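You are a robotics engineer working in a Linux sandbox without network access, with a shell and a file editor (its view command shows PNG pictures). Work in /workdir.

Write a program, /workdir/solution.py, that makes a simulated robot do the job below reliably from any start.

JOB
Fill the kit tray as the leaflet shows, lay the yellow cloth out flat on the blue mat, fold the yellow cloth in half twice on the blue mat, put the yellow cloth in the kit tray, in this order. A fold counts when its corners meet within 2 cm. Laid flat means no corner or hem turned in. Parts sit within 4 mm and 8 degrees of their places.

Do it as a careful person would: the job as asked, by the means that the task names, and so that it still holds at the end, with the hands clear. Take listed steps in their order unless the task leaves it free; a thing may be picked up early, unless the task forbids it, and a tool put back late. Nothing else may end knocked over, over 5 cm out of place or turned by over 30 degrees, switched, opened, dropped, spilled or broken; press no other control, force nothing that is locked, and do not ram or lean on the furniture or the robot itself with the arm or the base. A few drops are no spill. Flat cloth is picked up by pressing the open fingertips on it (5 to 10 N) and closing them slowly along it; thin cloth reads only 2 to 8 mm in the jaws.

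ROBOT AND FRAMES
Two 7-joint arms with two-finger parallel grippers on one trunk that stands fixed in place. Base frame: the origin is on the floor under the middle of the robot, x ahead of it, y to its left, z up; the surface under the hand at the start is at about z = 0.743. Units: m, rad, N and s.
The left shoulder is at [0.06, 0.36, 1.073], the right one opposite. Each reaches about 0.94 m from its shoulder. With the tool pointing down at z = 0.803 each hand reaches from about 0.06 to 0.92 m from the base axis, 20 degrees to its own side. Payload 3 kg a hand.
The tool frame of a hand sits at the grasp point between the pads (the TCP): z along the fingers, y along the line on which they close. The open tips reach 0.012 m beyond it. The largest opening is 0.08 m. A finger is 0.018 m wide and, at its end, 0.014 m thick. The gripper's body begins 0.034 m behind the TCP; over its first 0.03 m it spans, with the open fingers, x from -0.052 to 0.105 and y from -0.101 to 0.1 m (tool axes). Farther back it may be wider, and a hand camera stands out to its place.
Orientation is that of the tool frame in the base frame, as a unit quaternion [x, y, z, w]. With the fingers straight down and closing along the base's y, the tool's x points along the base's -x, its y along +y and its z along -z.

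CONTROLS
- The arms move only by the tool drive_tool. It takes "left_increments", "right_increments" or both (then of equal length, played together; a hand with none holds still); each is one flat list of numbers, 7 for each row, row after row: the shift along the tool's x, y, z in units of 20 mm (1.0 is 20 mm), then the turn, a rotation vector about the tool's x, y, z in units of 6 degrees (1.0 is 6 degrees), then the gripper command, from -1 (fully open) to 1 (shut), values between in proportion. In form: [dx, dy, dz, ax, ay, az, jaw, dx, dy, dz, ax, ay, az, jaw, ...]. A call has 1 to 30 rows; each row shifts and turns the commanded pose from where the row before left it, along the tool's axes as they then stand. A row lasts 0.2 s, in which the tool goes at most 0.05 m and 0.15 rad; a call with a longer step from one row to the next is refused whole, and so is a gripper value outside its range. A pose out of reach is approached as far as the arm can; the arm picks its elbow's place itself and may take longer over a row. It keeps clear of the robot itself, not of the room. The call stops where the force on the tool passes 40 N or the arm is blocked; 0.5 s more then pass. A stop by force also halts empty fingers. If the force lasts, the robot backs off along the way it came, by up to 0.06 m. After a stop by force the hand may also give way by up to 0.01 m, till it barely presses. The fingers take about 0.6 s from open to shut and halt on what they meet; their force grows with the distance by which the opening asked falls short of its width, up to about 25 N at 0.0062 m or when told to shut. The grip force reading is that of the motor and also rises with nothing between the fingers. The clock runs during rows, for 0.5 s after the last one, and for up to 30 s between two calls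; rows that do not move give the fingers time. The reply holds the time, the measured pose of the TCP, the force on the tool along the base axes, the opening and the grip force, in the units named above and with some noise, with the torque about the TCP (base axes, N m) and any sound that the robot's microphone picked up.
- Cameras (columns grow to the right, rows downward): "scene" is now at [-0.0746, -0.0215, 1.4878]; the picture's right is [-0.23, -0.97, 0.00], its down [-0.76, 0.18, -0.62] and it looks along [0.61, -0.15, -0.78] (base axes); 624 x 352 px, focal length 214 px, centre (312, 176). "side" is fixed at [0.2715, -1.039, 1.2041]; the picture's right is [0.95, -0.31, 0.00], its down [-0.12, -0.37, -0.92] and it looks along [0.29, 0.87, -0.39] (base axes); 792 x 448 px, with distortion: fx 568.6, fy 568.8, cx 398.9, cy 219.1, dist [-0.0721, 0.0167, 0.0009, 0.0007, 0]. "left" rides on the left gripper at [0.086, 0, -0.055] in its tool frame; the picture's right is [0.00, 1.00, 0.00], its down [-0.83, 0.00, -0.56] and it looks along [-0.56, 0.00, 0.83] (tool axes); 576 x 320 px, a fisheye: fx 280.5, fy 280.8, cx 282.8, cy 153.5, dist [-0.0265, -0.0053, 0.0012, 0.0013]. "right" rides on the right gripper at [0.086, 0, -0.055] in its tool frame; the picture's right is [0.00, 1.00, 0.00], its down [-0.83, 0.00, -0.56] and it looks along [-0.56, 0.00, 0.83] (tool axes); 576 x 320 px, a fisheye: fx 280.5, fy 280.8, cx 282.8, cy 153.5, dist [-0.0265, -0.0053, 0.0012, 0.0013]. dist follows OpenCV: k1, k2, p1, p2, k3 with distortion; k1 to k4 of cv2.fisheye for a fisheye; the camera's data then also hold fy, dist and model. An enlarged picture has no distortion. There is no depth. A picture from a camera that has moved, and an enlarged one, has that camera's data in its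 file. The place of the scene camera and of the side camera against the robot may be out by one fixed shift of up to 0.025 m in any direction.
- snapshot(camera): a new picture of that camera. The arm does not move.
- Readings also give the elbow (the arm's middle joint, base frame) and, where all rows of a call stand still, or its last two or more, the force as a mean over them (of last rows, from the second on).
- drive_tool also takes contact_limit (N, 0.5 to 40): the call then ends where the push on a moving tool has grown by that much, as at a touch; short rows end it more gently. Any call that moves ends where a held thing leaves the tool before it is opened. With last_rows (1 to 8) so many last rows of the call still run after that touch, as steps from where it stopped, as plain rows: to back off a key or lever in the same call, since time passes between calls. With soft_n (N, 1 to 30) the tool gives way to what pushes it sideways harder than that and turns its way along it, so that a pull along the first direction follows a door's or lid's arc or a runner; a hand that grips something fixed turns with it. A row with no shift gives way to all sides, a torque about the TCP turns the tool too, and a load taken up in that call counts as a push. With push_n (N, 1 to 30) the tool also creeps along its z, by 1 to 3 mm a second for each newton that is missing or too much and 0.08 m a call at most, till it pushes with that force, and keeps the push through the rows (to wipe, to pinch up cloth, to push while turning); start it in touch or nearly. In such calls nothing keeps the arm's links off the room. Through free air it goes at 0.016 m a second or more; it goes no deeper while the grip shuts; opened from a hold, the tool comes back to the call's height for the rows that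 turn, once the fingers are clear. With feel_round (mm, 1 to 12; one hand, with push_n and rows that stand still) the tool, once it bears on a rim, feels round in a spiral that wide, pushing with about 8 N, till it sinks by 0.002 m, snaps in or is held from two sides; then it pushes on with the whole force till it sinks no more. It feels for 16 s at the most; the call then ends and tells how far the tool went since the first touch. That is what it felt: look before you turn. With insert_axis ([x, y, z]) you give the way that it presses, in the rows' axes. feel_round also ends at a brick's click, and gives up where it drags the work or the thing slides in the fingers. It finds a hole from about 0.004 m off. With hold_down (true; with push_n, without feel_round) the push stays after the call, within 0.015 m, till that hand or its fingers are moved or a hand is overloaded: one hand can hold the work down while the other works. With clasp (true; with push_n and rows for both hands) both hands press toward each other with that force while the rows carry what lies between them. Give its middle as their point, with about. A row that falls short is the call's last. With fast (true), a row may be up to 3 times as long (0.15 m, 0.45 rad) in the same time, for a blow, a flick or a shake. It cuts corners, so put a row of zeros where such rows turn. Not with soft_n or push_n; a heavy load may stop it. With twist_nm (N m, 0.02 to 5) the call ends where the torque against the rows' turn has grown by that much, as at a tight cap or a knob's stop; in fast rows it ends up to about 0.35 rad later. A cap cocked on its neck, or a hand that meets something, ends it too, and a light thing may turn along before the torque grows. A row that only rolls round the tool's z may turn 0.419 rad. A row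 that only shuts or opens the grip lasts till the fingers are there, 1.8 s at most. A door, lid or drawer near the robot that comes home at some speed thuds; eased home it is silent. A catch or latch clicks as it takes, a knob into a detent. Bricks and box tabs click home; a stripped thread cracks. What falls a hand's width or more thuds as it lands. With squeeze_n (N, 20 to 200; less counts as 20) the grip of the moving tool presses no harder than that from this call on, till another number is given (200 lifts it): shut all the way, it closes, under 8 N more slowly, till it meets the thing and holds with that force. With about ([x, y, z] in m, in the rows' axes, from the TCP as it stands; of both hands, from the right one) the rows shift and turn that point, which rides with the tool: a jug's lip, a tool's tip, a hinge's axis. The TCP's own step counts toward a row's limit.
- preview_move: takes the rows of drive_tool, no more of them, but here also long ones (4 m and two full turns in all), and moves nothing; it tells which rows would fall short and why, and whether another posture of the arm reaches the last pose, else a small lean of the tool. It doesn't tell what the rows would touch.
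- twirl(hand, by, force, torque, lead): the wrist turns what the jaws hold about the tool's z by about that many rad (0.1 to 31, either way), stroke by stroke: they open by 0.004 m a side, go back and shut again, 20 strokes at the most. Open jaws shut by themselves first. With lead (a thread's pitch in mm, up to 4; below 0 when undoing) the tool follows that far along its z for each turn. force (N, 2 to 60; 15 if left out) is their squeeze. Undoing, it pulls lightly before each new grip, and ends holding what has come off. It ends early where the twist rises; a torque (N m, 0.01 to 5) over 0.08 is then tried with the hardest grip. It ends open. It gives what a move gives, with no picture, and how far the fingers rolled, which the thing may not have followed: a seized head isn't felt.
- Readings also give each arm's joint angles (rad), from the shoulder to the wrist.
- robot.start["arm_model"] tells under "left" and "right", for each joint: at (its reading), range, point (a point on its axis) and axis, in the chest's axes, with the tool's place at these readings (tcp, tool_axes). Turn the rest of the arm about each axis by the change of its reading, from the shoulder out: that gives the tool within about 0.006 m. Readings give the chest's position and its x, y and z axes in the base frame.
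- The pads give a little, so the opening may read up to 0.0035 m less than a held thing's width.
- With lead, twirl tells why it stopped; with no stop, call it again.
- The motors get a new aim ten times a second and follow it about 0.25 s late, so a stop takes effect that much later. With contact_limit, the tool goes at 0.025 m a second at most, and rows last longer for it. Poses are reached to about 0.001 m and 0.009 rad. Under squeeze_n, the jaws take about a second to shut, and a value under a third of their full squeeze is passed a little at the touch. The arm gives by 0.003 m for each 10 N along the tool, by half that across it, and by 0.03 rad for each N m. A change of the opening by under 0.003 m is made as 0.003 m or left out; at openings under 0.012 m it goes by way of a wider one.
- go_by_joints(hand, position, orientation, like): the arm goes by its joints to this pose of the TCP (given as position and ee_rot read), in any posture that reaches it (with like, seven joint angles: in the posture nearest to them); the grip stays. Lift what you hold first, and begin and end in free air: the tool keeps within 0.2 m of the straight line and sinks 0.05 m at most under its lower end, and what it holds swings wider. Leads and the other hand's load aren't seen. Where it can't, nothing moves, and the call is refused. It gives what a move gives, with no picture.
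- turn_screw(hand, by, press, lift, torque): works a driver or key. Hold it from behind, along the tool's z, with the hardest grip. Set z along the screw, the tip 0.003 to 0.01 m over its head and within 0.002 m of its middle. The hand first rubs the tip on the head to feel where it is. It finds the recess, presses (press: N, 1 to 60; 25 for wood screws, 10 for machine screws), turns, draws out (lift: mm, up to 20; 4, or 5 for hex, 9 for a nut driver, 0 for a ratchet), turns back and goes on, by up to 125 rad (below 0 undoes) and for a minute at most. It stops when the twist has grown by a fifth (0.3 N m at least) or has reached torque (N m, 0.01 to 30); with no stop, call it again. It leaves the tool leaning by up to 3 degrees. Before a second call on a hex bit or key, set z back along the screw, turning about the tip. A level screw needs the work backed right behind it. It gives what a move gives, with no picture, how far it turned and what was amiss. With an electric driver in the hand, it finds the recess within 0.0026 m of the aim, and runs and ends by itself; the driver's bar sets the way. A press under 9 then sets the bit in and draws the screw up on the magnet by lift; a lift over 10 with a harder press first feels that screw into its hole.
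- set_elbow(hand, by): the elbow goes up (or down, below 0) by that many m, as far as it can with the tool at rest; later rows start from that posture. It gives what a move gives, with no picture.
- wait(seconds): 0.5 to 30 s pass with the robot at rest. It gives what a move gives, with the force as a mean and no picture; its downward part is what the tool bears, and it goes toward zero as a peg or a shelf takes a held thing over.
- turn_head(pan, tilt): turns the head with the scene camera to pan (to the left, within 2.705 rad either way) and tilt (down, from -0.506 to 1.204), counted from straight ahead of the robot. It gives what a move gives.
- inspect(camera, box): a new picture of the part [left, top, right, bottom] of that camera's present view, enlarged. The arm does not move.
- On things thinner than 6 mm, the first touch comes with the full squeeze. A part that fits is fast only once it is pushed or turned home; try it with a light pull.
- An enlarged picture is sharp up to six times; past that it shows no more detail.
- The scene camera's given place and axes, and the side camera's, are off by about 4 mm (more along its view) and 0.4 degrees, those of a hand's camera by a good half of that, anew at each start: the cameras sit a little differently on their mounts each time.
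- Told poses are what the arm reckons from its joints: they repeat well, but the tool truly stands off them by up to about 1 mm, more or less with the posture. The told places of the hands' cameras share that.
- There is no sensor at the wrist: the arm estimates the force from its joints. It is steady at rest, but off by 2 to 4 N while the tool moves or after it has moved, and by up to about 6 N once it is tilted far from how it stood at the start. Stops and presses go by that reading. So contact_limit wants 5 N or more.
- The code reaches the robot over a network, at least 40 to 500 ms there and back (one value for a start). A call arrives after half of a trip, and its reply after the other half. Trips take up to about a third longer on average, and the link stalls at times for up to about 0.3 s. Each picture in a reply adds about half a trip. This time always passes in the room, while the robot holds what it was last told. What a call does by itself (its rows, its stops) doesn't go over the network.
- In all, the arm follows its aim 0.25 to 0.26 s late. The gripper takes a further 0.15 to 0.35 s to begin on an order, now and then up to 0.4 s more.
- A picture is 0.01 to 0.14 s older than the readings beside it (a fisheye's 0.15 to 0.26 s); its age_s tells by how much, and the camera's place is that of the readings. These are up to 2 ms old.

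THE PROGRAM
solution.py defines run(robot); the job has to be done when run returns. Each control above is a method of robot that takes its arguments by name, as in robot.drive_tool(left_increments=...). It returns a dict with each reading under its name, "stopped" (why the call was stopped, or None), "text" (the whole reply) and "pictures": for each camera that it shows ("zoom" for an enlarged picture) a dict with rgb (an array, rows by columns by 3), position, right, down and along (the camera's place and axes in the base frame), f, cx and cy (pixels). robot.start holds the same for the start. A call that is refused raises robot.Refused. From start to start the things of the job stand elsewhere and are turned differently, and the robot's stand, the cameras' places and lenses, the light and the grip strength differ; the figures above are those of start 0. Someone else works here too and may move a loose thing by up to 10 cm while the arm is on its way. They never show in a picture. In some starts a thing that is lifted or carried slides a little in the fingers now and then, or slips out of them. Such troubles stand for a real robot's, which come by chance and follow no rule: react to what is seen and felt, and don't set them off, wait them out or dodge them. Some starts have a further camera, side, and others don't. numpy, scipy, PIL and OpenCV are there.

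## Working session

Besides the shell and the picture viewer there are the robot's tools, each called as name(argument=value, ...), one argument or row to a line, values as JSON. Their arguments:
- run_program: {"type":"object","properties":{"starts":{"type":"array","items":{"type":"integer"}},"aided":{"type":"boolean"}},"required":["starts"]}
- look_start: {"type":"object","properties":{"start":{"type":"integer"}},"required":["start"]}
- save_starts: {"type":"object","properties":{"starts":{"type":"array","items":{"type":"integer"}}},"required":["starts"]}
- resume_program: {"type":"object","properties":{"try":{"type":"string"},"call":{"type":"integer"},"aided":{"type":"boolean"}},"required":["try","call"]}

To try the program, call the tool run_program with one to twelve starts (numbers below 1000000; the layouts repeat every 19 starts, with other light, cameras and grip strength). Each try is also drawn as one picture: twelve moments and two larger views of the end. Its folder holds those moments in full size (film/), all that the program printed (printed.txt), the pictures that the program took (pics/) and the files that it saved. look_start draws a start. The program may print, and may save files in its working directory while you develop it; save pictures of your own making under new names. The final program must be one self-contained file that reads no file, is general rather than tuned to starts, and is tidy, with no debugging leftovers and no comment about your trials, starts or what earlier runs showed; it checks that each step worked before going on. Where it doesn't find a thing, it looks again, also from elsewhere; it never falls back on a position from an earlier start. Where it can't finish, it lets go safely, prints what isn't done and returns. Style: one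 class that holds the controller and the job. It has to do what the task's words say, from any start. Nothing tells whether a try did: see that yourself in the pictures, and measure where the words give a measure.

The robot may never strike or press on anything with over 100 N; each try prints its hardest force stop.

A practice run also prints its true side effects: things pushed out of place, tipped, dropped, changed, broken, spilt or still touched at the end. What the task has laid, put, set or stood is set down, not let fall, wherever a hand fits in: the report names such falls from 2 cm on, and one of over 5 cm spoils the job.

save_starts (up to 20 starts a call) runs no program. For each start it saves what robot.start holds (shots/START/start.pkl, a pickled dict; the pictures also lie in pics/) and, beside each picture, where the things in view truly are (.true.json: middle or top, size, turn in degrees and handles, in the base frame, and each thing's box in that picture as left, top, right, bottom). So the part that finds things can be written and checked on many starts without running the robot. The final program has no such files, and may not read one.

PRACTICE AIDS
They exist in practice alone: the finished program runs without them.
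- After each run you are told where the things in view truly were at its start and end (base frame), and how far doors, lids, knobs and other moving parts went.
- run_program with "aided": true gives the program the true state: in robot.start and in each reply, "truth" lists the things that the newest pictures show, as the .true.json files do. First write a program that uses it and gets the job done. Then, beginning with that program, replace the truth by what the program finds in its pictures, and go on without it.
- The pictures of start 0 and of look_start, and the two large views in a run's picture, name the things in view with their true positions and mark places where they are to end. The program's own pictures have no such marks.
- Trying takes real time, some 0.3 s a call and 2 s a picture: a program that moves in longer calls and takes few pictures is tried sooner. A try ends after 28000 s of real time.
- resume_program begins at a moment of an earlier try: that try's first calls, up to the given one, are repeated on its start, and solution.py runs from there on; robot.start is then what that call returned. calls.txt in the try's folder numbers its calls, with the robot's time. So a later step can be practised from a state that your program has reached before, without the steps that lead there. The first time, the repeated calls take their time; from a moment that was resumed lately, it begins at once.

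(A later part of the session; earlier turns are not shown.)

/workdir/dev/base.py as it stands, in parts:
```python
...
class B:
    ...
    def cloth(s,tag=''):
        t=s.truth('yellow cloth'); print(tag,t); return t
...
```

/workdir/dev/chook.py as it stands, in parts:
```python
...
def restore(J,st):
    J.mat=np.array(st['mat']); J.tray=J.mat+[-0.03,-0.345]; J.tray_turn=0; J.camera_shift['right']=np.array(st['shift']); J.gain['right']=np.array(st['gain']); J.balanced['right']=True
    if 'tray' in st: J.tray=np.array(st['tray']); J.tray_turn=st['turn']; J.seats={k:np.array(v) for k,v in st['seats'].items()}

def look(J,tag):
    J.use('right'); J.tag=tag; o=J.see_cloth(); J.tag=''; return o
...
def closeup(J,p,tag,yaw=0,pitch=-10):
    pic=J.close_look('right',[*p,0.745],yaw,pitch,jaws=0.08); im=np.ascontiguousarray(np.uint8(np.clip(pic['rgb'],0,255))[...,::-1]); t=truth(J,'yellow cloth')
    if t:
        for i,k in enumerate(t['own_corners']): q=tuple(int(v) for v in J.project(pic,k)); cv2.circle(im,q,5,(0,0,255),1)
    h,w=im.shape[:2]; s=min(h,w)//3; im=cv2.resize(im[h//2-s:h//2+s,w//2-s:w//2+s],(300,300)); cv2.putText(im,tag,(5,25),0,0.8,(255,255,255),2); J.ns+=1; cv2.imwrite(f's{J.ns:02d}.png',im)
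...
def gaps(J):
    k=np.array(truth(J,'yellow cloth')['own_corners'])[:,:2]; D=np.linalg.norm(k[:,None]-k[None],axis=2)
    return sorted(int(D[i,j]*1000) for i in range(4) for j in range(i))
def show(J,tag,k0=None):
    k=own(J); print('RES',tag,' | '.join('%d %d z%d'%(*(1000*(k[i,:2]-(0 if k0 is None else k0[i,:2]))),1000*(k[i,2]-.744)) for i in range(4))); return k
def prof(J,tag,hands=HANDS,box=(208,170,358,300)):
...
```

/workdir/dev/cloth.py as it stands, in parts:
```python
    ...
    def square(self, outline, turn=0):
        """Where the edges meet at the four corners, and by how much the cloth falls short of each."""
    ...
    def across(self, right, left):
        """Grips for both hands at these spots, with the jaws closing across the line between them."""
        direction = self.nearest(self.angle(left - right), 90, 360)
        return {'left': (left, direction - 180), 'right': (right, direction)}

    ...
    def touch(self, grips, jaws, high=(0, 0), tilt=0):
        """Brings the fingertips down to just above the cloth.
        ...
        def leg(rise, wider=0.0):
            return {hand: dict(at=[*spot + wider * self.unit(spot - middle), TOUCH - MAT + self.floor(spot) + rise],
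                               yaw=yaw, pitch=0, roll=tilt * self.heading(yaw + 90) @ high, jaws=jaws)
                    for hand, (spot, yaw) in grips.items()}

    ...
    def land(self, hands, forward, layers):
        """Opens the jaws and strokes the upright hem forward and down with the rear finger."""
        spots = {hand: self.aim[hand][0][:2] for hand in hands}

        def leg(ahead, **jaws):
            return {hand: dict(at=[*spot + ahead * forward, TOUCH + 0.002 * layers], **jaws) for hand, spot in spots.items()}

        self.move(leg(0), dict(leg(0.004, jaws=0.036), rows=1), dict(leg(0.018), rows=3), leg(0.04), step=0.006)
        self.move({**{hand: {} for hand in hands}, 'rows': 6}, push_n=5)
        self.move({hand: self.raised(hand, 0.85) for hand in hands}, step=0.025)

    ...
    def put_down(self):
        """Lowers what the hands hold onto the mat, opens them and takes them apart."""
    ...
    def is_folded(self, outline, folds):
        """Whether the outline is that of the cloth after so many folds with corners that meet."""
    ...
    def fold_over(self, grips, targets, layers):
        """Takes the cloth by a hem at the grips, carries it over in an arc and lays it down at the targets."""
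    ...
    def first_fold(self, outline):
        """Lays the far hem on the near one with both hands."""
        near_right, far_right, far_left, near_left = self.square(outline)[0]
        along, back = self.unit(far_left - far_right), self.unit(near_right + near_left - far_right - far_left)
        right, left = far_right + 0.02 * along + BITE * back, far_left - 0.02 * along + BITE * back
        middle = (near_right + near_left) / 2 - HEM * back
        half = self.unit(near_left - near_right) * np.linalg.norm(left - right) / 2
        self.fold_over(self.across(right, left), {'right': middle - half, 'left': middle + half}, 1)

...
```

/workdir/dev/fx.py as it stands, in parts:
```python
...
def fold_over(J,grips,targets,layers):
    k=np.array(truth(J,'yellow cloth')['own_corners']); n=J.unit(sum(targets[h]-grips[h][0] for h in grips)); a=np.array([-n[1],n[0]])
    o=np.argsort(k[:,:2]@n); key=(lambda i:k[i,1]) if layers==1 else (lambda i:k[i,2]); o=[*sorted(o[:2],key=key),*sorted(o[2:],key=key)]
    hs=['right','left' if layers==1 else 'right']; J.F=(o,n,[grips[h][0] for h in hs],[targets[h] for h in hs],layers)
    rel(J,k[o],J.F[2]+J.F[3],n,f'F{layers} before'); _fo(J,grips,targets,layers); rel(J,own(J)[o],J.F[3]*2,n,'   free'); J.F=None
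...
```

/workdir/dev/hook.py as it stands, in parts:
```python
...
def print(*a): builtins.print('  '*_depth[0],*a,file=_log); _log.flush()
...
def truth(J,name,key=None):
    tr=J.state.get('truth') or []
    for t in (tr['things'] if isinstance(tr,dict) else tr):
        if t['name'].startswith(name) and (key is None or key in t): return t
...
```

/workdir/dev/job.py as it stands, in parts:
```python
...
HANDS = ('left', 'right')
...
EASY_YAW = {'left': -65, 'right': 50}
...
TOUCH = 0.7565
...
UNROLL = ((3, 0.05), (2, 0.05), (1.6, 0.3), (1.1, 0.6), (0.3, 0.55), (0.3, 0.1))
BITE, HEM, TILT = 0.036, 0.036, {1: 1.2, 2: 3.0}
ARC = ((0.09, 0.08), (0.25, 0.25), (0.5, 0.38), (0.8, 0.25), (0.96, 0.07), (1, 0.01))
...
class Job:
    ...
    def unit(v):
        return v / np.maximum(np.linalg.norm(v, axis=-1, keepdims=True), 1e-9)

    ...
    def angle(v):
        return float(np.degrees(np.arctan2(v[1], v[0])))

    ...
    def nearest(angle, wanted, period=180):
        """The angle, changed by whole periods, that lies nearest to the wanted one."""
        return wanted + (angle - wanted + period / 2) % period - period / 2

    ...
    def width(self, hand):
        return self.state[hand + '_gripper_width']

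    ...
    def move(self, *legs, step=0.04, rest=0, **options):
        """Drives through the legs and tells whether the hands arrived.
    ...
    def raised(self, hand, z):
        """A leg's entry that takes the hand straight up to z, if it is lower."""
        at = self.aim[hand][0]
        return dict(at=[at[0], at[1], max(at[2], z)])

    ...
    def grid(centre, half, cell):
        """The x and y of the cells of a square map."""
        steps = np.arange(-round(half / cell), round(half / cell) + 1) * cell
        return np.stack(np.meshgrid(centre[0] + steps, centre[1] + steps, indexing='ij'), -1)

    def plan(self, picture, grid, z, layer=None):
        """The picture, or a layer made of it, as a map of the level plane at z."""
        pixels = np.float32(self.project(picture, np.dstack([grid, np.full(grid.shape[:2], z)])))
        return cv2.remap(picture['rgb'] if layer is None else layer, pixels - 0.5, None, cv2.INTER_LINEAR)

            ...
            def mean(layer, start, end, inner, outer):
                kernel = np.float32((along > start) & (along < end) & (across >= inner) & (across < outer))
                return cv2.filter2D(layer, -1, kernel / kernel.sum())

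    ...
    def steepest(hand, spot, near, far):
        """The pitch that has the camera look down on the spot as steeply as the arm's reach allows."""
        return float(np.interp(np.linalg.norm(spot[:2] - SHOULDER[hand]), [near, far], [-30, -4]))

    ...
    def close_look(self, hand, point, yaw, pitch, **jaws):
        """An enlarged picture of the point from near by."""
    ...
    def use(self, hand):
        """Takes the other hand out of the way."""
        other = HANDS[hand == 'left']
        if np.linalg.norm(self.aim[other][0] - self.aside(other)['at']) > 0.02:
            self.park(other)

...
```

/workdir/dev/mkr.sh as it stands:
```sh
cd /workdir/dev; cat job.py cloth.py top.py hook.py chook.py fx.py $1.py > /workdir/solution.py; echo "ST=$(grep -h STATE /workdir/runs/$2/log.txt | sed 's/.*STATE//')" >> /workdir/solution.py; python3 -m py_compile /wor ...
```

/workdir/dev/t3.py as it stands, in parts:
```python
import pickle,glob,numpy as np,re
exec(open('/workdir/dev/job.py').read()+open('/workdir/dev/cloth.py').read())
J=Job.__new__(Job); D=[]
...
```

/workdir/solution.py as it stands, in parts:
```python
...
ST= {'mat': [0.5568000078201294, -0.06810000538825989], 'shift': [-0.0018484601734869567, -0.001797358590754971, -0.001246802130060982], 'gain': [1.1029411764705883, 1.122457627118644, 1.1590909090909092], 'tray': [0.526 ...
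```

View /workdir/dev/m.png

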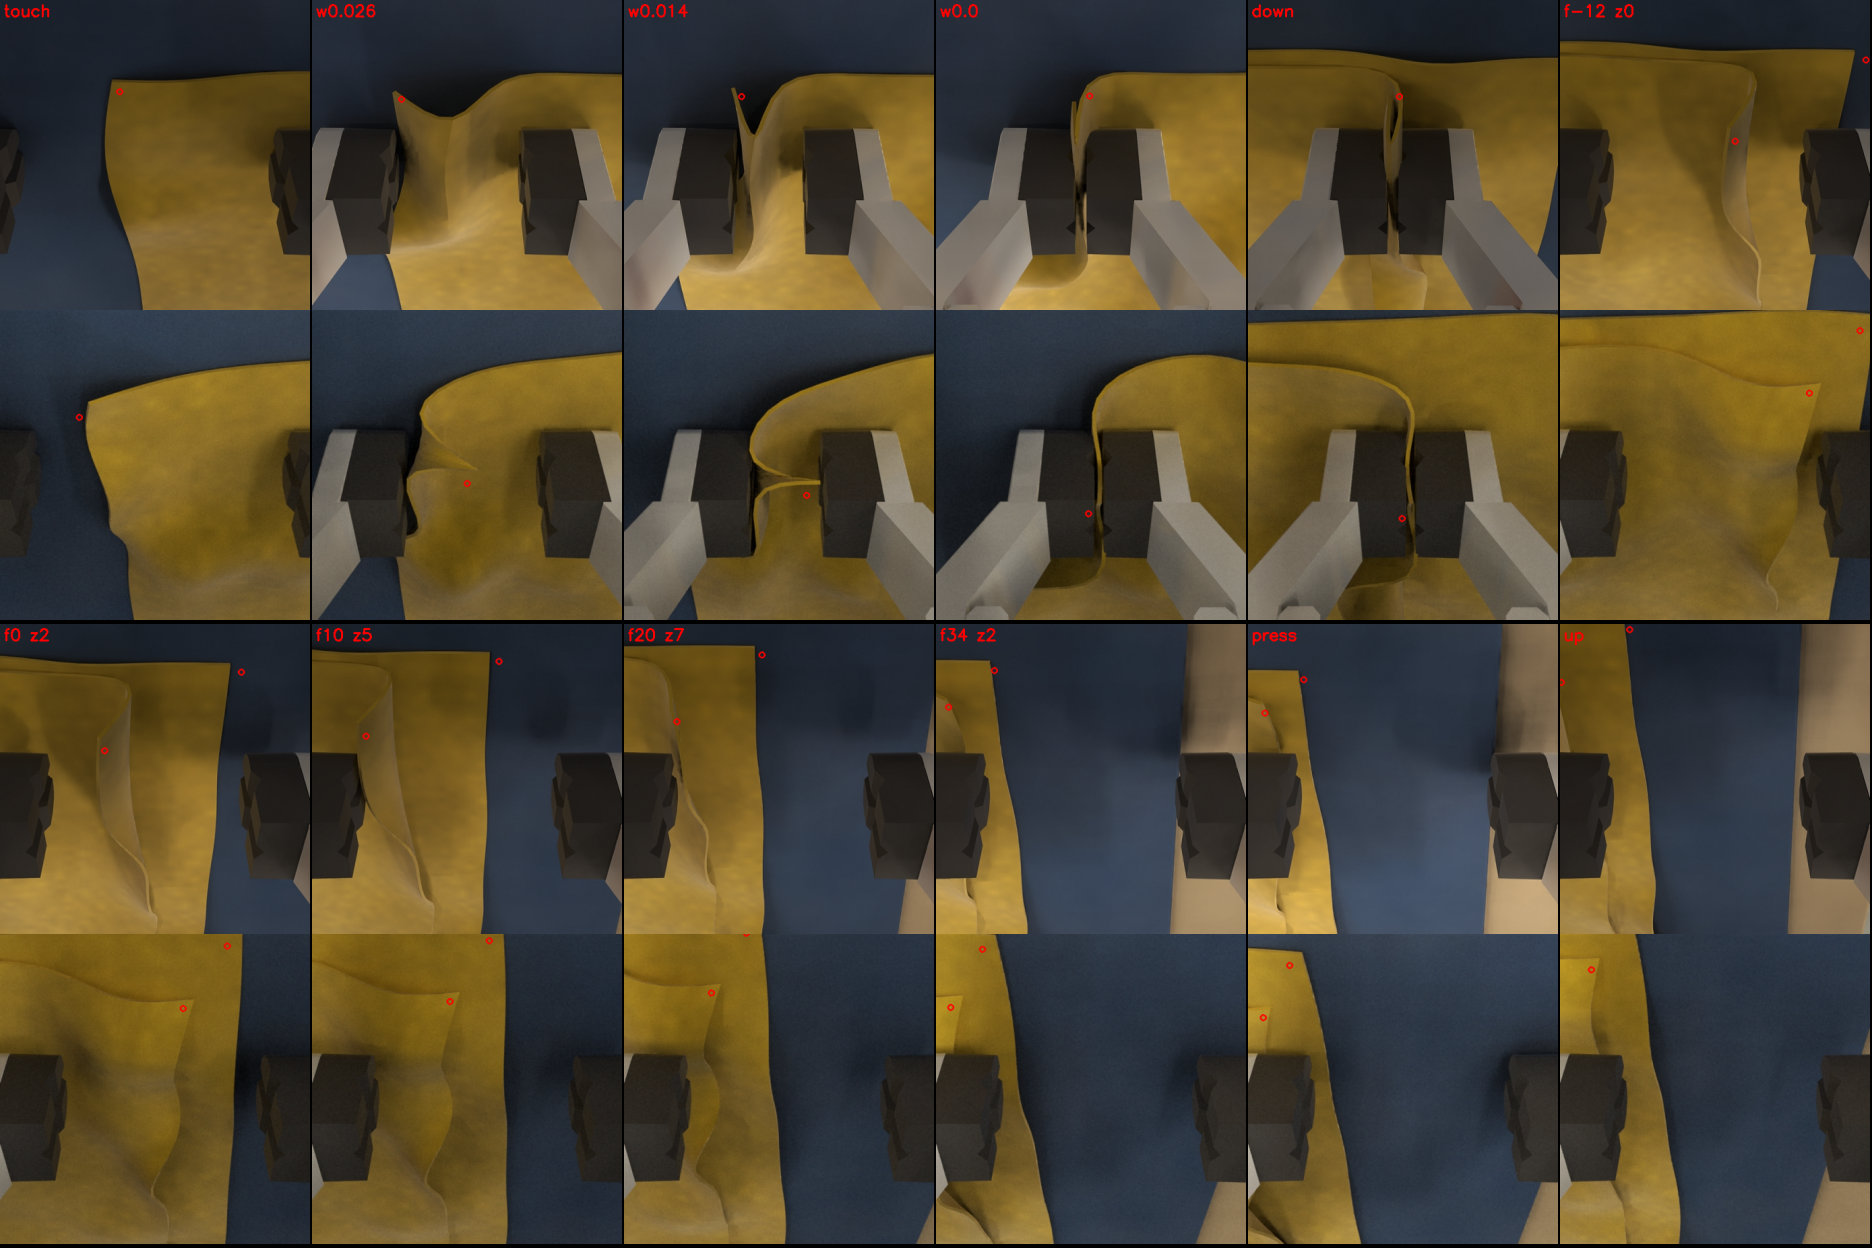

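```bash
cd /workdir; python3 - <<'EOF'
p='/workdir/dev/cloth.py'; s=open(p).read()
old=s[s.index("        def leg(ahead, **jaws):\n            return {hand: dict(at=[*spot + ahead * forward, TOUCH + 0.002 * layers]"):s.index("        self.move({**{hand: {} for hand in hands}, 'rows': 6}, push_n=5)")]
new='''        def leg(ahead, rise, **jaws):
            return {hand: dict(at=[*spot + ahead * forward, TOUCH + 0.002 * layers + rise], **jaws)
                    for hand, spot in spots.items()}

        self.move(leg(0, 0), dict(leg(0.004, 0, jaws=0.04), rows=1), dict(leg(0.008, 0), rows=3),
                  *[leg(0.02 + ahead, rise) for ahead, rise in STROKE], step=0.005)
'''
s=s.replace(old,new)
s=s.replace('''        half = self.unit(near_left - near_right) * np.linalg.norm(left - right) / 2
''','''        apart = np.linalg.norm(left - right)
        half = self.unit(near_left - near_right) * np.clip(np.linalg.norm(near_left - near_right) - 0.038, apart, apart + 0.012) / 2
''')
open(p,'w').write(s)
p='/workdir/dev/job.py'; s=open(p).read()
s=s.replace("BITE, HEM, TILT = 0.036, 0.036, {1: 1.2, 2: 3.0}","BITE, HEM, TILT = 0.036, 0.027, {1: 1.2, 2: 3.0}\nSTROKE = ((0, 0.002), (0.01, 0.005), (0.02, 0.006), (0.03, 0.002))")
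open(p,'w').write(s)
EOF
cat > dev/fb.py <<'EOF'
def fbite(J,tilt,force=9,H=('right',),steps=(0.026,0.014,0.0),B=None):
    def bite(grips,inward,layers):
        jaws=BITE+0.016; J.touch({h:(s-inward*jaws/2,y) for h,(s,y) in grips.items()},jaws,inward,tilt)
        J.move({**{h:{} for h in grips},'rows':6},push_n=force); prof(J,'touch',H)
        for w in steps:
            J.move({**{h:dict(at=[*s-inward*w/2,J.aim[h][0][2]],jaws=w) for h,(s,_) in grips.items()},'rows':4},rest=5 if w else 8,push_n=force); prof(J,f'w{w}',H)
        print('RES',[J.width(h) for h in grips]); return True
    _la=J.land
    def land(*a):
        prof(J,'down',H); _la(*a)
    J.bite,J.land=bite,land
def f2(J,o,inset):
    nr,fr,fl,nl=J.square(o)[0]; al=J.unit(fr-nr); fw=J.unit(nl+fl-nr-fr)
    J.fold_over({'right':(nr+inset*al+BITE*fw,J.angle(al))},{'right':nl+inset*J.unit(fl-nl)-HEM*fw},2)
EOF
cat > dev/d3.py <<'EOF'
def dev(J):
    restore(J,ST); o=look(J,'0')
    J.first_fold(o); J.put_down(); o=look(J,'f1'); print('RES',J.is_folded(o,1),gaps(J),J.ncall)
    fbite(J,1.5); f2(J,o,0.025); J.put_down(); o=look(J,'f2'); print('RES',J.is_folded(o,2),gaps(J),J.ncall)
    closeup(J,J.square(o)[0][3],'end')
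EOF
sed -i 's/fx.py \$1.py/fx.py fb.py $1.py/' dev/mkr.sh; sh dev/mkr.sh d3 048_start32
```

```text
(no output)
```

resume_program(
  try="048_start32",
  call=199,
  aided=true,
)

```text
start 32: the program ran to its end; ended at 481 s after 34 calls; force stops 0; side effects: none; picture: runs/052_start32/film.png
truly, at the start (base frame, m): green service fuse middle [0.515, 0.286, 0.765], turned -145.0 degrees; red service fuse middle [0.492, 0.34, 0.765], turned 35.0 degrees; blue service fuse middle [0.385, 0.276, 0.765], turned 121.0 degrees; yellow service fuse middle [0.453, 0.168, 0.765], turned 53.0 degrees; purple tape roll middle [0.441, 0.429, 0.749], turned -129.0 degrees; yellow cloth middle [0.649, 0.293, 0.757], its own corners [[0.666, 0.39, 0.741], [0.646, 0.3, 0.741], [0.603, 0.157, 0.741], [0.578, 0.321, 0.742]], 26% lying open; blue mat top [0.56, -0.07, 0.743], turned -90.0 degrees; kit tray top [0.49, -0.415, 0.744], turned -90.0 degrees; service kit leaflet middle [0.933, -0.275, 0.873], turned -84.0 degrees; kit tray middle [0.53, -0.415, 0.76], turned -90.0 degrees
truly, at the end (base frame, m): green service fuse middle [0.639, -0.328, 0.769], turned -118.0 degrees; red service fuse middle [0.639, -0.361, 0.769], turned 64.0 degrees; blue service fuse middle [0.64, -0.396, 0.769], turned 129.0 degrees; yellow service fuse middle [0.639, -0.429, 0.769], turned 70.0 degrees; purple tape roll middle [0.639, -0.486, 0.771], turned -102.0 degrees; yellow cloth middle [0.45, -0.001, 0.749], its own corners [[0.389, 0.072, 0.744], [0.381, 0.071, 0.749], [0.381, 0.074, 0.757], [0.394, 0.045, 0.756]], 25% lying open; blue mat top [0.56, -0.07, 0.743], turned -90.0 degrees; kit tray top [0.49, -0.415, 0.744], turned -90.0 degrees
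```

```bash
cd /workdir; cat > dev/res.sh <<'EOF'
cd /workdir; r=$(ls runs | tail -1); echo $r; grep -E "RES|Error|line |SHORT|left the|passed its|blocked|pinch ->|folded|missing" runs/$r/log.txt | cut -c1-200
python3 - $r ${1:-310} ${2:-6} <<'PY'
import sys,glob,cv2,os,numpy as np
run,w,per=sys.argv[1],int(sys.argv[2]),int(sys.argv[3]); fs=sorted(glob.glob(f'/workdir/runs/{run}/v[0-9]*.png'))+sorted(glob.glob(f'/workdir/runs/{run}/s[0-9]*.png'))
ims=[cv2.imread(f) for f in fs]; ims=[cv2.resize(i,(w,int(w*i.shape[0]/i.shape[1])),interpolation=cv2.INTER_AREA) for i in ims]
H=max(i.shape[0] for i in ims); ims=[np.pad(i,((0,H-i.shape[0]+4),(0,2),(0,0))) for i in ims]; ims+=[np.zeros_like(ims[0])]*(-len(ims)%per)
cv2.imwrite('/workdir/dev/m.png',np.vstack([np.hstack(ims[i:i+per]) for i in range(0,len(ims),per)]))
PY
EOF
sh dev/res.sh 330 5
```

```text
052_start32
 RES F1 before -36 21 z7 | -32 -18 z0 | 26 19 z0 | 26 -19 z0
 pinch -> True [0.0022, 0.005]
 RES    bitten 0 -4 z22 | -2 -16 z2 | 17 24 z0 | 25 -14 z0
 RES    down 1 -5 z26 | 1 -16 z3 | 23 21 z0 | 28 -13 z0
 RES    free 33 22 z0 | 30 -14 z12 | 24 24 z0 | 28 -12 z0
 folded 1 0.1483 0.2985 0.944 [ 6. -3. -3.  3.] [137. 287. 142. 293.]
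 RES True [2, 9, 287, 288, 289, 291] 14
 RES F2 before -35 17 z0 | -32 25 z0 | 25 17 z0 | 26 19 z12
 RES [0.0024]
 RES    down -1 16 z9 | 0 27 z35 | 30 17 z0 | 28 21 z11
 RES    free 5 13 z12 | 35 23 z13 | 32 15 z0 | 32 23 z5
 folded 2 0.1493 0.1494 0.956 [ 2.  5. -2. -0.] [149. 145. 143. 144.]
 RES True [3, 8, 8, 27, 29, 31] 32
```

View /workdir/dev/m.png

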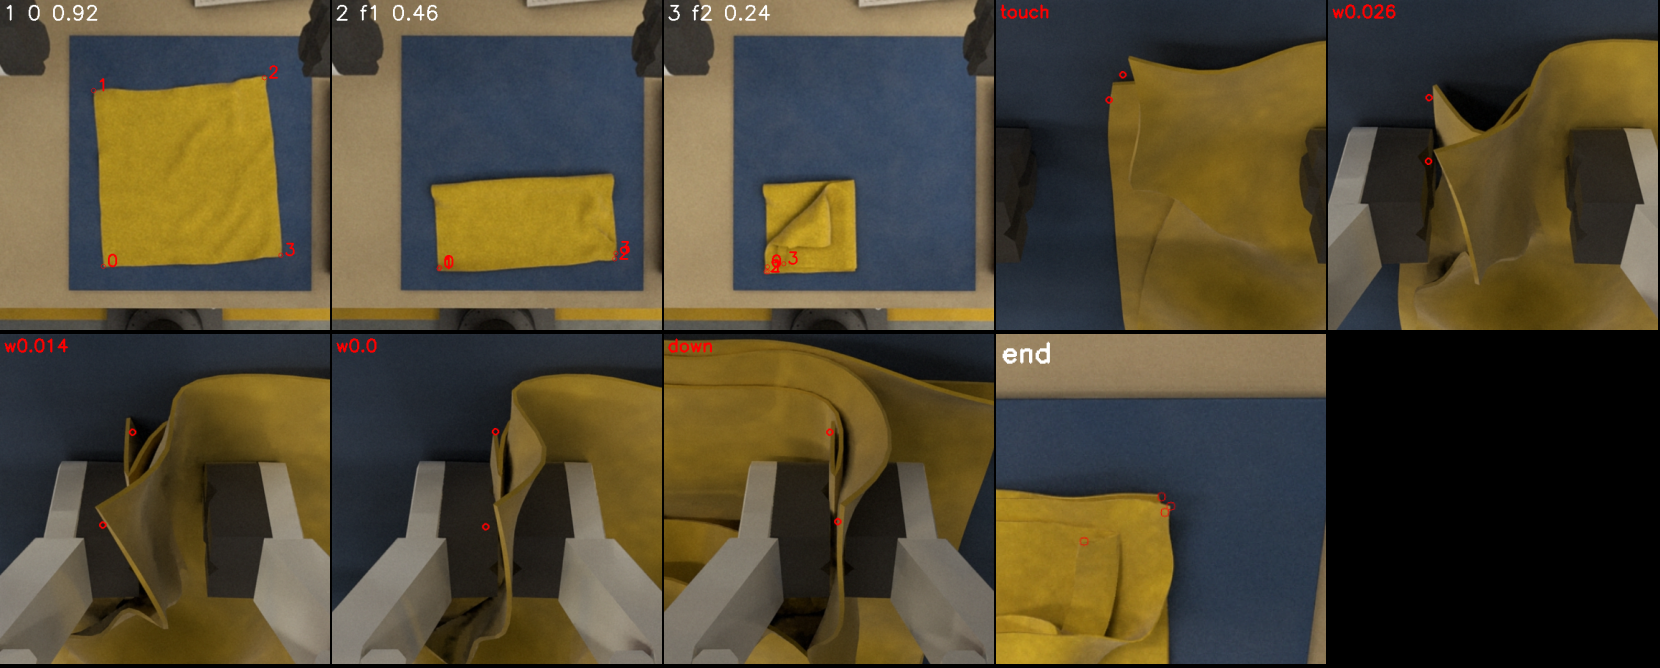

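```bash
cd /workdir; cat >> dev/fb.py <<'EOF'
def spin1(J,o,turn,to):
    c=J.square(o)[0].mean(0); P=J.square(o)[0]; a=J.angle(P[3]+P[2]-P[0]-P[1])
    J.use('right'); y0=J.nearest(a-90,EASY_YAW['right']-turn/2)
    J.touch({'right':(c,y0)},0.08); z=J.aim['right'][0][2]
    J.move({'right':{},'rows':5},{'right':dict(at=[*to,z],yaw=y0+turn),'rows':20},push_n=7)
    J.move({'right':J.raised('right',0.84)},step=0.03)
def cpic(J,p,tag,yaw=0):
    pic=J.close_look('right',[*p,0.748],yaw,J.steepest('right',p,0.64,0.8),jaws=0.08); t=truth(J,'yellow cloth'); J.nc=getattr(J,'nc',0)+1
    pickle.dump(dict(truth=t,tag=tag,p=p,pic={**pic,'rgb':np.uint8(np.clip(pic['rgb'],0,255))}),open(f'c{J.nc:02d}.pkl','wb'))
    g=J.grid(p,0.05,0.00025); im=np.ascontiguousarray(np.uint8(np.clip(J.plan(pic,g,0.748),0,255))[::-1,::-1,::-1])
    cv2.putText(im,tag,(5,25),0,0.8,(255,255,255),2); J.ns+=1; cv2.imwrite(f's{J.ns:02d}.png',im)
EOF
cat > dev/d3.py <<'EOF'
def dev(J):
    restore(J,ST); o=look(J,'0'); k=show(J,'start'); print('RES',gaps(J))
    P=J.square(o)[0]; cpic(J,P[0],'nr'); cpic(J,P[3],'nl')
    spin1(J,o,90,J.mat+[-0.03,0]); o=look(J,'spun'); print('RES',J.is_folded(o,1),gaps(J),J.ncall)
EOF
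sh dev/mkr.sh d3 048_start32
```

```text
(no output)
```

resume_program(
  try="052_start32",
  call=211,
  aided=true,
)

```text
start 32: the program ran to its end; ended at 468 s after 12 calls; force stops 0; side effects: none; picture: runs/053_start32/film.png
truly, at the start (base frame, m): green service fuse middle [0.515, 0.286, 0.765], turned -145.0 degrees; red service fuse middle [0.492, 0.34, 0.765], turned 35.0 degrees; blue service fuse middle [0.385, 0.276, 0.765], turned 121.0 degrees; yellow service fuse middle [0.453, 0.168, 0.765], turned 53.0 degrees; purple tape roll middle [0.441, 0.429, 0.749], turned -129.0 degrees; yellow cloth middle [0.649, 0.293, 0.757], its own corners [[0.666, 0.39, 0.741], [0.646, 0.3, 0.741], [0.603, 0.157, 0.741], [0.578, 0.321, 0.742]], 26% lying open; blue mat top [0.56, -0.07, 0.743], turned -90.0 degrees; kit tray top [0.49, -0.415, 0.744], turned -90.0 degrees; service kit leaflet middle [0.933, -0.275, 0.873], turned -84.0 degrees; kit tray middle [0.53, -0.415, 0.76], turned -90.0 degrees
truly, at the end (base frame, m): green service fuse middle [0.639, -0.328, 0.769], turned -118.0 degrees; red service fuse middle [0.639, -0.361, 0.769], turned 64.0 degrees; blue service fuse middle [0.64, -0.396, 0.769], turned 129.0 degrees; yellow service fuse middle [0.639, -0.429, 0.769], turned 70.0 degrees; purple tape roll middle [0.639, -0.486, 0.771], turned -102.0 degrees; yellow cloth middle [0.528, -0.068, 0.746], its own corners [[0.386, -0.139, 0.744], [0.386, -0.141, 0.756], [0.674, -0.131, 0.744], [0.676, -0.122, 0.744]], 49% lying open; blue mat top [0.56, -0.07, 0.743], turned -90.0 degrees; kit tray top [0.49, -0.415, 0.744], turned -90.0 degrees
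```

```bash
cd /workdir; sed -n '197,216p' runs/052_start32/calls.txt | cut -c1-100; sh dev/res.sh 420 4
```

```text
197 410.5 s drive_tool
198 414.2 s drive_tool
199 414.4 s inspect
200 415.9 s drive_tool
201 416.1 s inspect
202 421.6 s drive_tool
203 425.9 s drive_tool
204 426.1 s snapshot
205 430.5 s drive_tool
206 430.7 s snapshot
207 434.9 s drive_tool
208 436.8 s drive_tool
209 438.3 s drive_tool
210 438.4 s snapshot
211 441.6 s drive_tool
212 445.7 s drive_tool
213 445.9 s inspect
214 449.9 s drive_tool
215 451.9 s drive_tool
216 452.0 s inspect
053_start32
 RES start 388 65 z0 | 386 66 z12 | 402 -222 z0 | 411 -224 z0
 RES [2, 9, 287, 288, 289, 291]
 folded 1 0.1483 0.3016 0.938 [ 4.  6. -3. -3.] [293. 136. 290. 140.]
 RES True [1, 9, 288, 288, 290, 290] 12
```

View /workdir/dev/m.png

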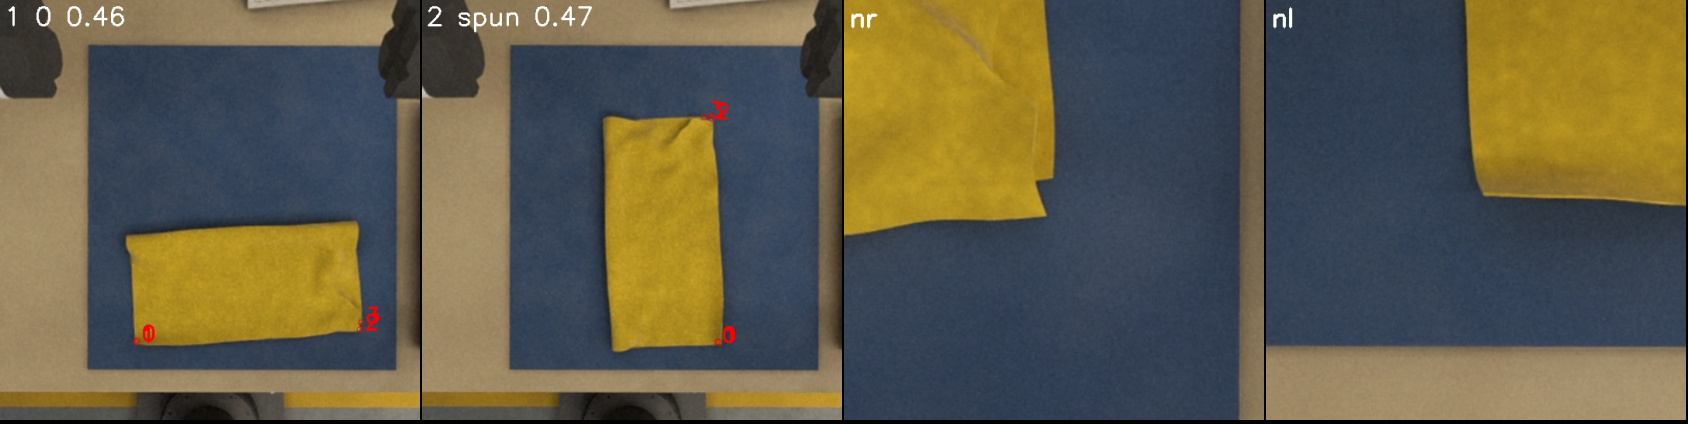

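```bash
cd /workdir; python3 - <<'EOF'
p='/workdir/dev/cloth.py'; s=open(p).read()
s=s.replace('''TOUCH + 0.002 * layers + rise], **jaws)''','''TOUCH + 0.0012 * layers + rise], **jaws)''')
s=s.replace('''        self.move(leg(0, 0), dict(leg(0.004, 0, jaws=0.04), rows=1), dict(leg(0.008, 0), rows=3),
                  *[leg(0.02 + ahead, rise) for ahead, rise in STROKE], step=0.005)
''','''        self.move(leg(0, 0.003), dict(leg(0, 0.003, jaws=0.05), rows=1), dict(leg(0, 0.003), rows=3), leg(0.005, 0),
                  *[leg(0.025 + ahead, rise) for ahead, rise in STROKE], step=0.005)
''')
open(p,'w').write(s)
p='/workdir/dev/job.py'; s=open(p).read()
s=s.replace("STROKE = ((0, 0.002), (0.01, 0.005), (0.02, 0.006), (0.03, 0.002))","STROKE = ((0.005, 0), (0.02, 0.005), (0.032, 0.002))")
open(p,'w').write(s)
p='/workdir/dev/fx.py'; s=open(p).read()
s=s.replace("hs=['right','left' if layers==1 else 'right']","hs=['right','left'] if layers==1 else ['right']*2")
open(p,'w').write(s)
EOF
cat >> dev/fb.py <<'EOF'
def f2two(J,o,inset=0.021,apart=0.112):
    nr,fr,fl,nl=J.square(o)[0]; al=J.unit(fl-fr); al2=J.unit(nl-nr); back=J.unit(nr+nl-fr-fl)
    r=fr+inset*al+BITE*back; t=nr+inset*al2-HEM*back
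    J.fold_over(J.across(r,r+apart*al),{'right':t,'left':t+apart*al2},2)
EOF
cat > dev/d3.py <<'EOF'
def dev(J):
    restore(J,ST); o=look(J,'0'); 
    fbite(J,1.5,H=HANDS,steps=(0.018,0.0)); f2two(J,o); J.put_down(); o=look(J,'f2'); print('RES',J.is_folded(o,2),gaps(J),J.ncall)
    cpic(J,J.square(o)[0][0],'end')
EOF
sh dev/mkr.sh d3 048_start32
```

```text
(no output)
```

resume_program(
  try="053_start32",
  call=222,
  aided=true,
)

```text
start 32: the program ran to its end; ended at 512 s after 26 calls; force stops 0; side effects: none; picture: runs/054_start32/film.png
truly, at the start (base frame, m): green service fuse middle [0.515, 0.286, 0.765], turned -145.0 degrees; red service fuse middle [0.492, 0.34, 0.765], turned 35.0 degrees; blue service fuse middle [0.385, 0.276, 0.765], turned 121.0 degrees; yellow service fuse middle [0.453, 0.168, 0.765], turned 53.0 degrees; purple tape roll middle [0.441, 0.429, 0.749], turned -129.0 degrees; yellow cloth middle [0.649, 0.293, 0.757], its own corners [[0.666, 0.39, 0.741], [0.646, 0.3, 0.741], [0.603, 0.157, 0.741], [0.578, 0.321, 0.742]], 26% lying open; blue mat top [0.56, -0.07, 0.743], turned -90.0 degrees; kit tray top [0.49, -0.415, 0.744], turned -90.0 degrees; service kit leaflet middle [0.933, -0.275, 0.873], turned -84.0 degrees; kit tray middle [0.53, -0.415, 0.76], turned -90.0 degrees
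truly, at the end (base frame, m): green service fuse middle [0.639, -0.328, 0.769], turned -118.0 degrees; red service fuse middle [0.639, -0.361, 0.769], turned 64.0 degrees; blue service fuse middle [0.64, -0.396, 0.769], turned 129.0 degrees; yellow service fuse middle [0.639, -0.429, 0.769], turned 70.0 degrees; purple tape roll middle [0.639, -0.486, 0.771], turned -102.0 degrees; yellow cloth middle [0.431, -0.067, 0.746], its own corners [[0.382, -0.148, 0.744], [0.384, -0.155, 0.751], [0.381, -0.152, 0.758], [0.381, -0.134, 0.76]], 26% lying open; blue mat top [0.56, -0.07, 0.743], turned -90.0 degrees; kit tray top [0.49, -0.415, 0.744], turned -90.0 degrees; kit tray middle [0.53, -0.415, 0.76], turned -90.0 degrees
```

```bash
cd /workdir; sh dev/res.sh 260 7
```

```text
054_start32
 RES F2 before -36 14 z0 | -33 23 z0 | 25 14 z0 | 25 16 z12
 RES [0.0108, 0.005]
 RES    down 0 5 z7 | 1 18 z34 | 29 16 z0 | 28 19 z12
 RES    free 29 9 z16 | 30 27 z14 | 29 23 z0 | 28 30 z7
 folded 2 0.1493 0.1521 0.96 [ 4.  4.  3. -0.] [149. 147. 145. 147.]
 RES True [4, 4, 7, 14, 17, 21] 24
```

View /workdir/dev/m.png

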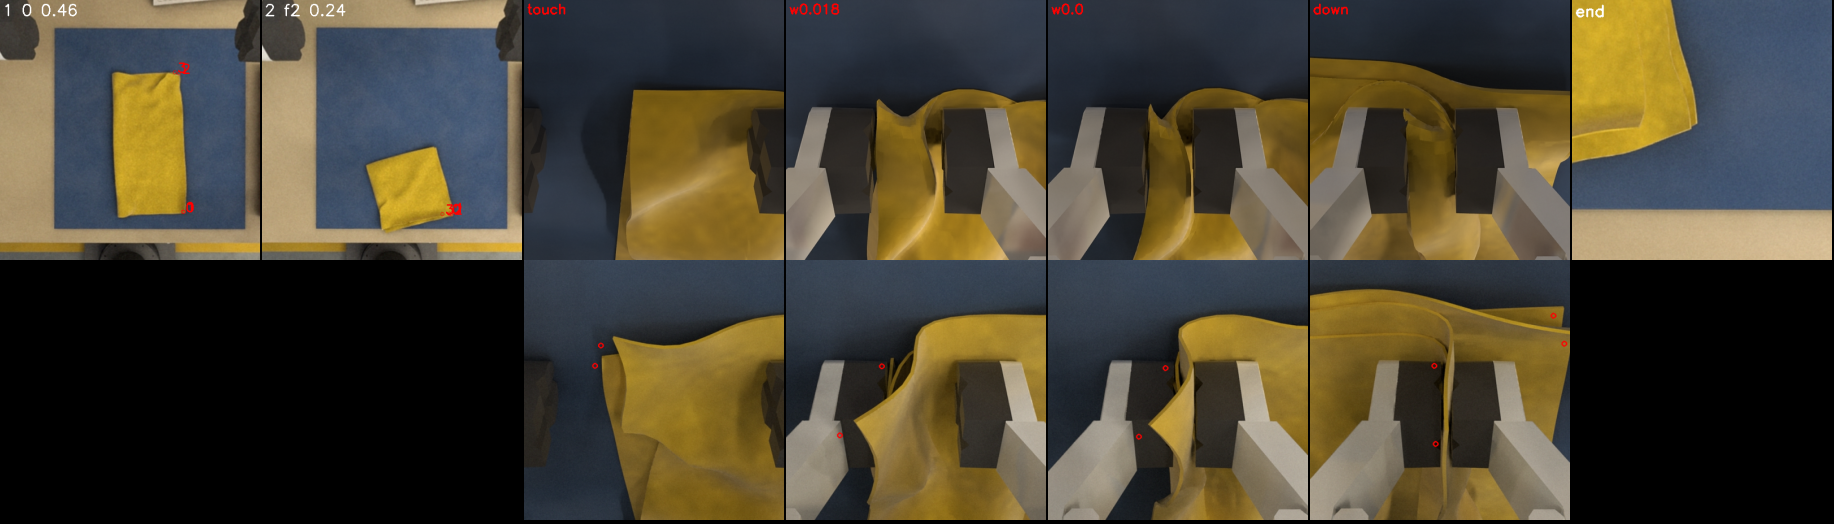

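```bash
cd /workdir; ls dev; wc -l dev/*.py; ls runs | tail -30
```

```text
020_start0.png
020_start7.png
an1.py
base.py
chain.py
chook.py
chroma.py
cloth.py
cloth_old.py
cloth_old2.py
crops.py
d1.py
d2.py
d3.py
d4.py
e1.py
e10.py
e11.py
e12.py
e13.py
e14.py
e15.py
e16.py
e17.py
e18.py
e2.py
e3.py
e4.py
e5.py
e6.py
e7.py
e8.py
e9.py
ev.sh
fb.py
foldsheet.py
fx.py
hook.py
job.py
last.sh
layouts.txt
m.png
m2.png
mk.sh
mkr.sh
mont.py
rack.py
res.sh
row.py
sheet.py
summ.py
t1.py
t2.py
t3.py
tile.py
tiles.py
top.py
unf.py
vw.sh
zoomv.py
    35 dev/an1.py
   237 dev/base.py
    28 dev/chain.py
    86 dev/chook.py
    23 dev/chroma.py
   452 dev/cloth.py
   313 dev/cloth_old.py
   398 dev/cloth_old2.py
    15 dev/crops.py
    11 dev/d1.py
    22 dev/d2.py
     4 dev/d3.py
    19 dev/d4.py
    27 dev/e1.py
    18 dev/e10.py
    16 dev/e11.py
    13 dev/e12.py
    19 dev/e13.py
    27 dev/e14.py
    13 dev/e15.py
    19 dev/e16.py
    14 dev/e17.py
    16 dev/e18.py
    16 dev/e2.py
    34 dev/e3.py
    21 dev/e4.py
    21 dev/e5.py
    16 dev/e6.py
    21 dev/e7.py
    19 dev/e8.py
    20 dev/e9.py
    29 dev/fb.py
    17 dev/foldsheet.py
    23 dev/fx.py
    50 dev/hook.py
   634 dev/job.py
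    10 dev/mont.py
    23 dev/rack.py
    11 dev/row.py
    13 dev/sheet.py
    11 dev/summ.py
    16 dev/t1.py
    15 dev/t2.py
    30 dev/t3.py
    14 dev/tile.py
     6 dev/tiles.py
    41 dev/top.py
    19 dev/unf.py
    15 dev/zoomv.py
  2970 total
046_start0
046_start1
046_start11
046_start13
046_start14
046_start6
047_start0
047_start1
047_start11
047_start13
047_start14
047_start6
048_start19
048_start20
048_start21
048_start22
048_start26
048_start28
048_start30
048_start32
048_start33
048_start34
048_start35
048_start36
049_start9
050_start9
051_start32
052_start32
053_start32
054_start32
```

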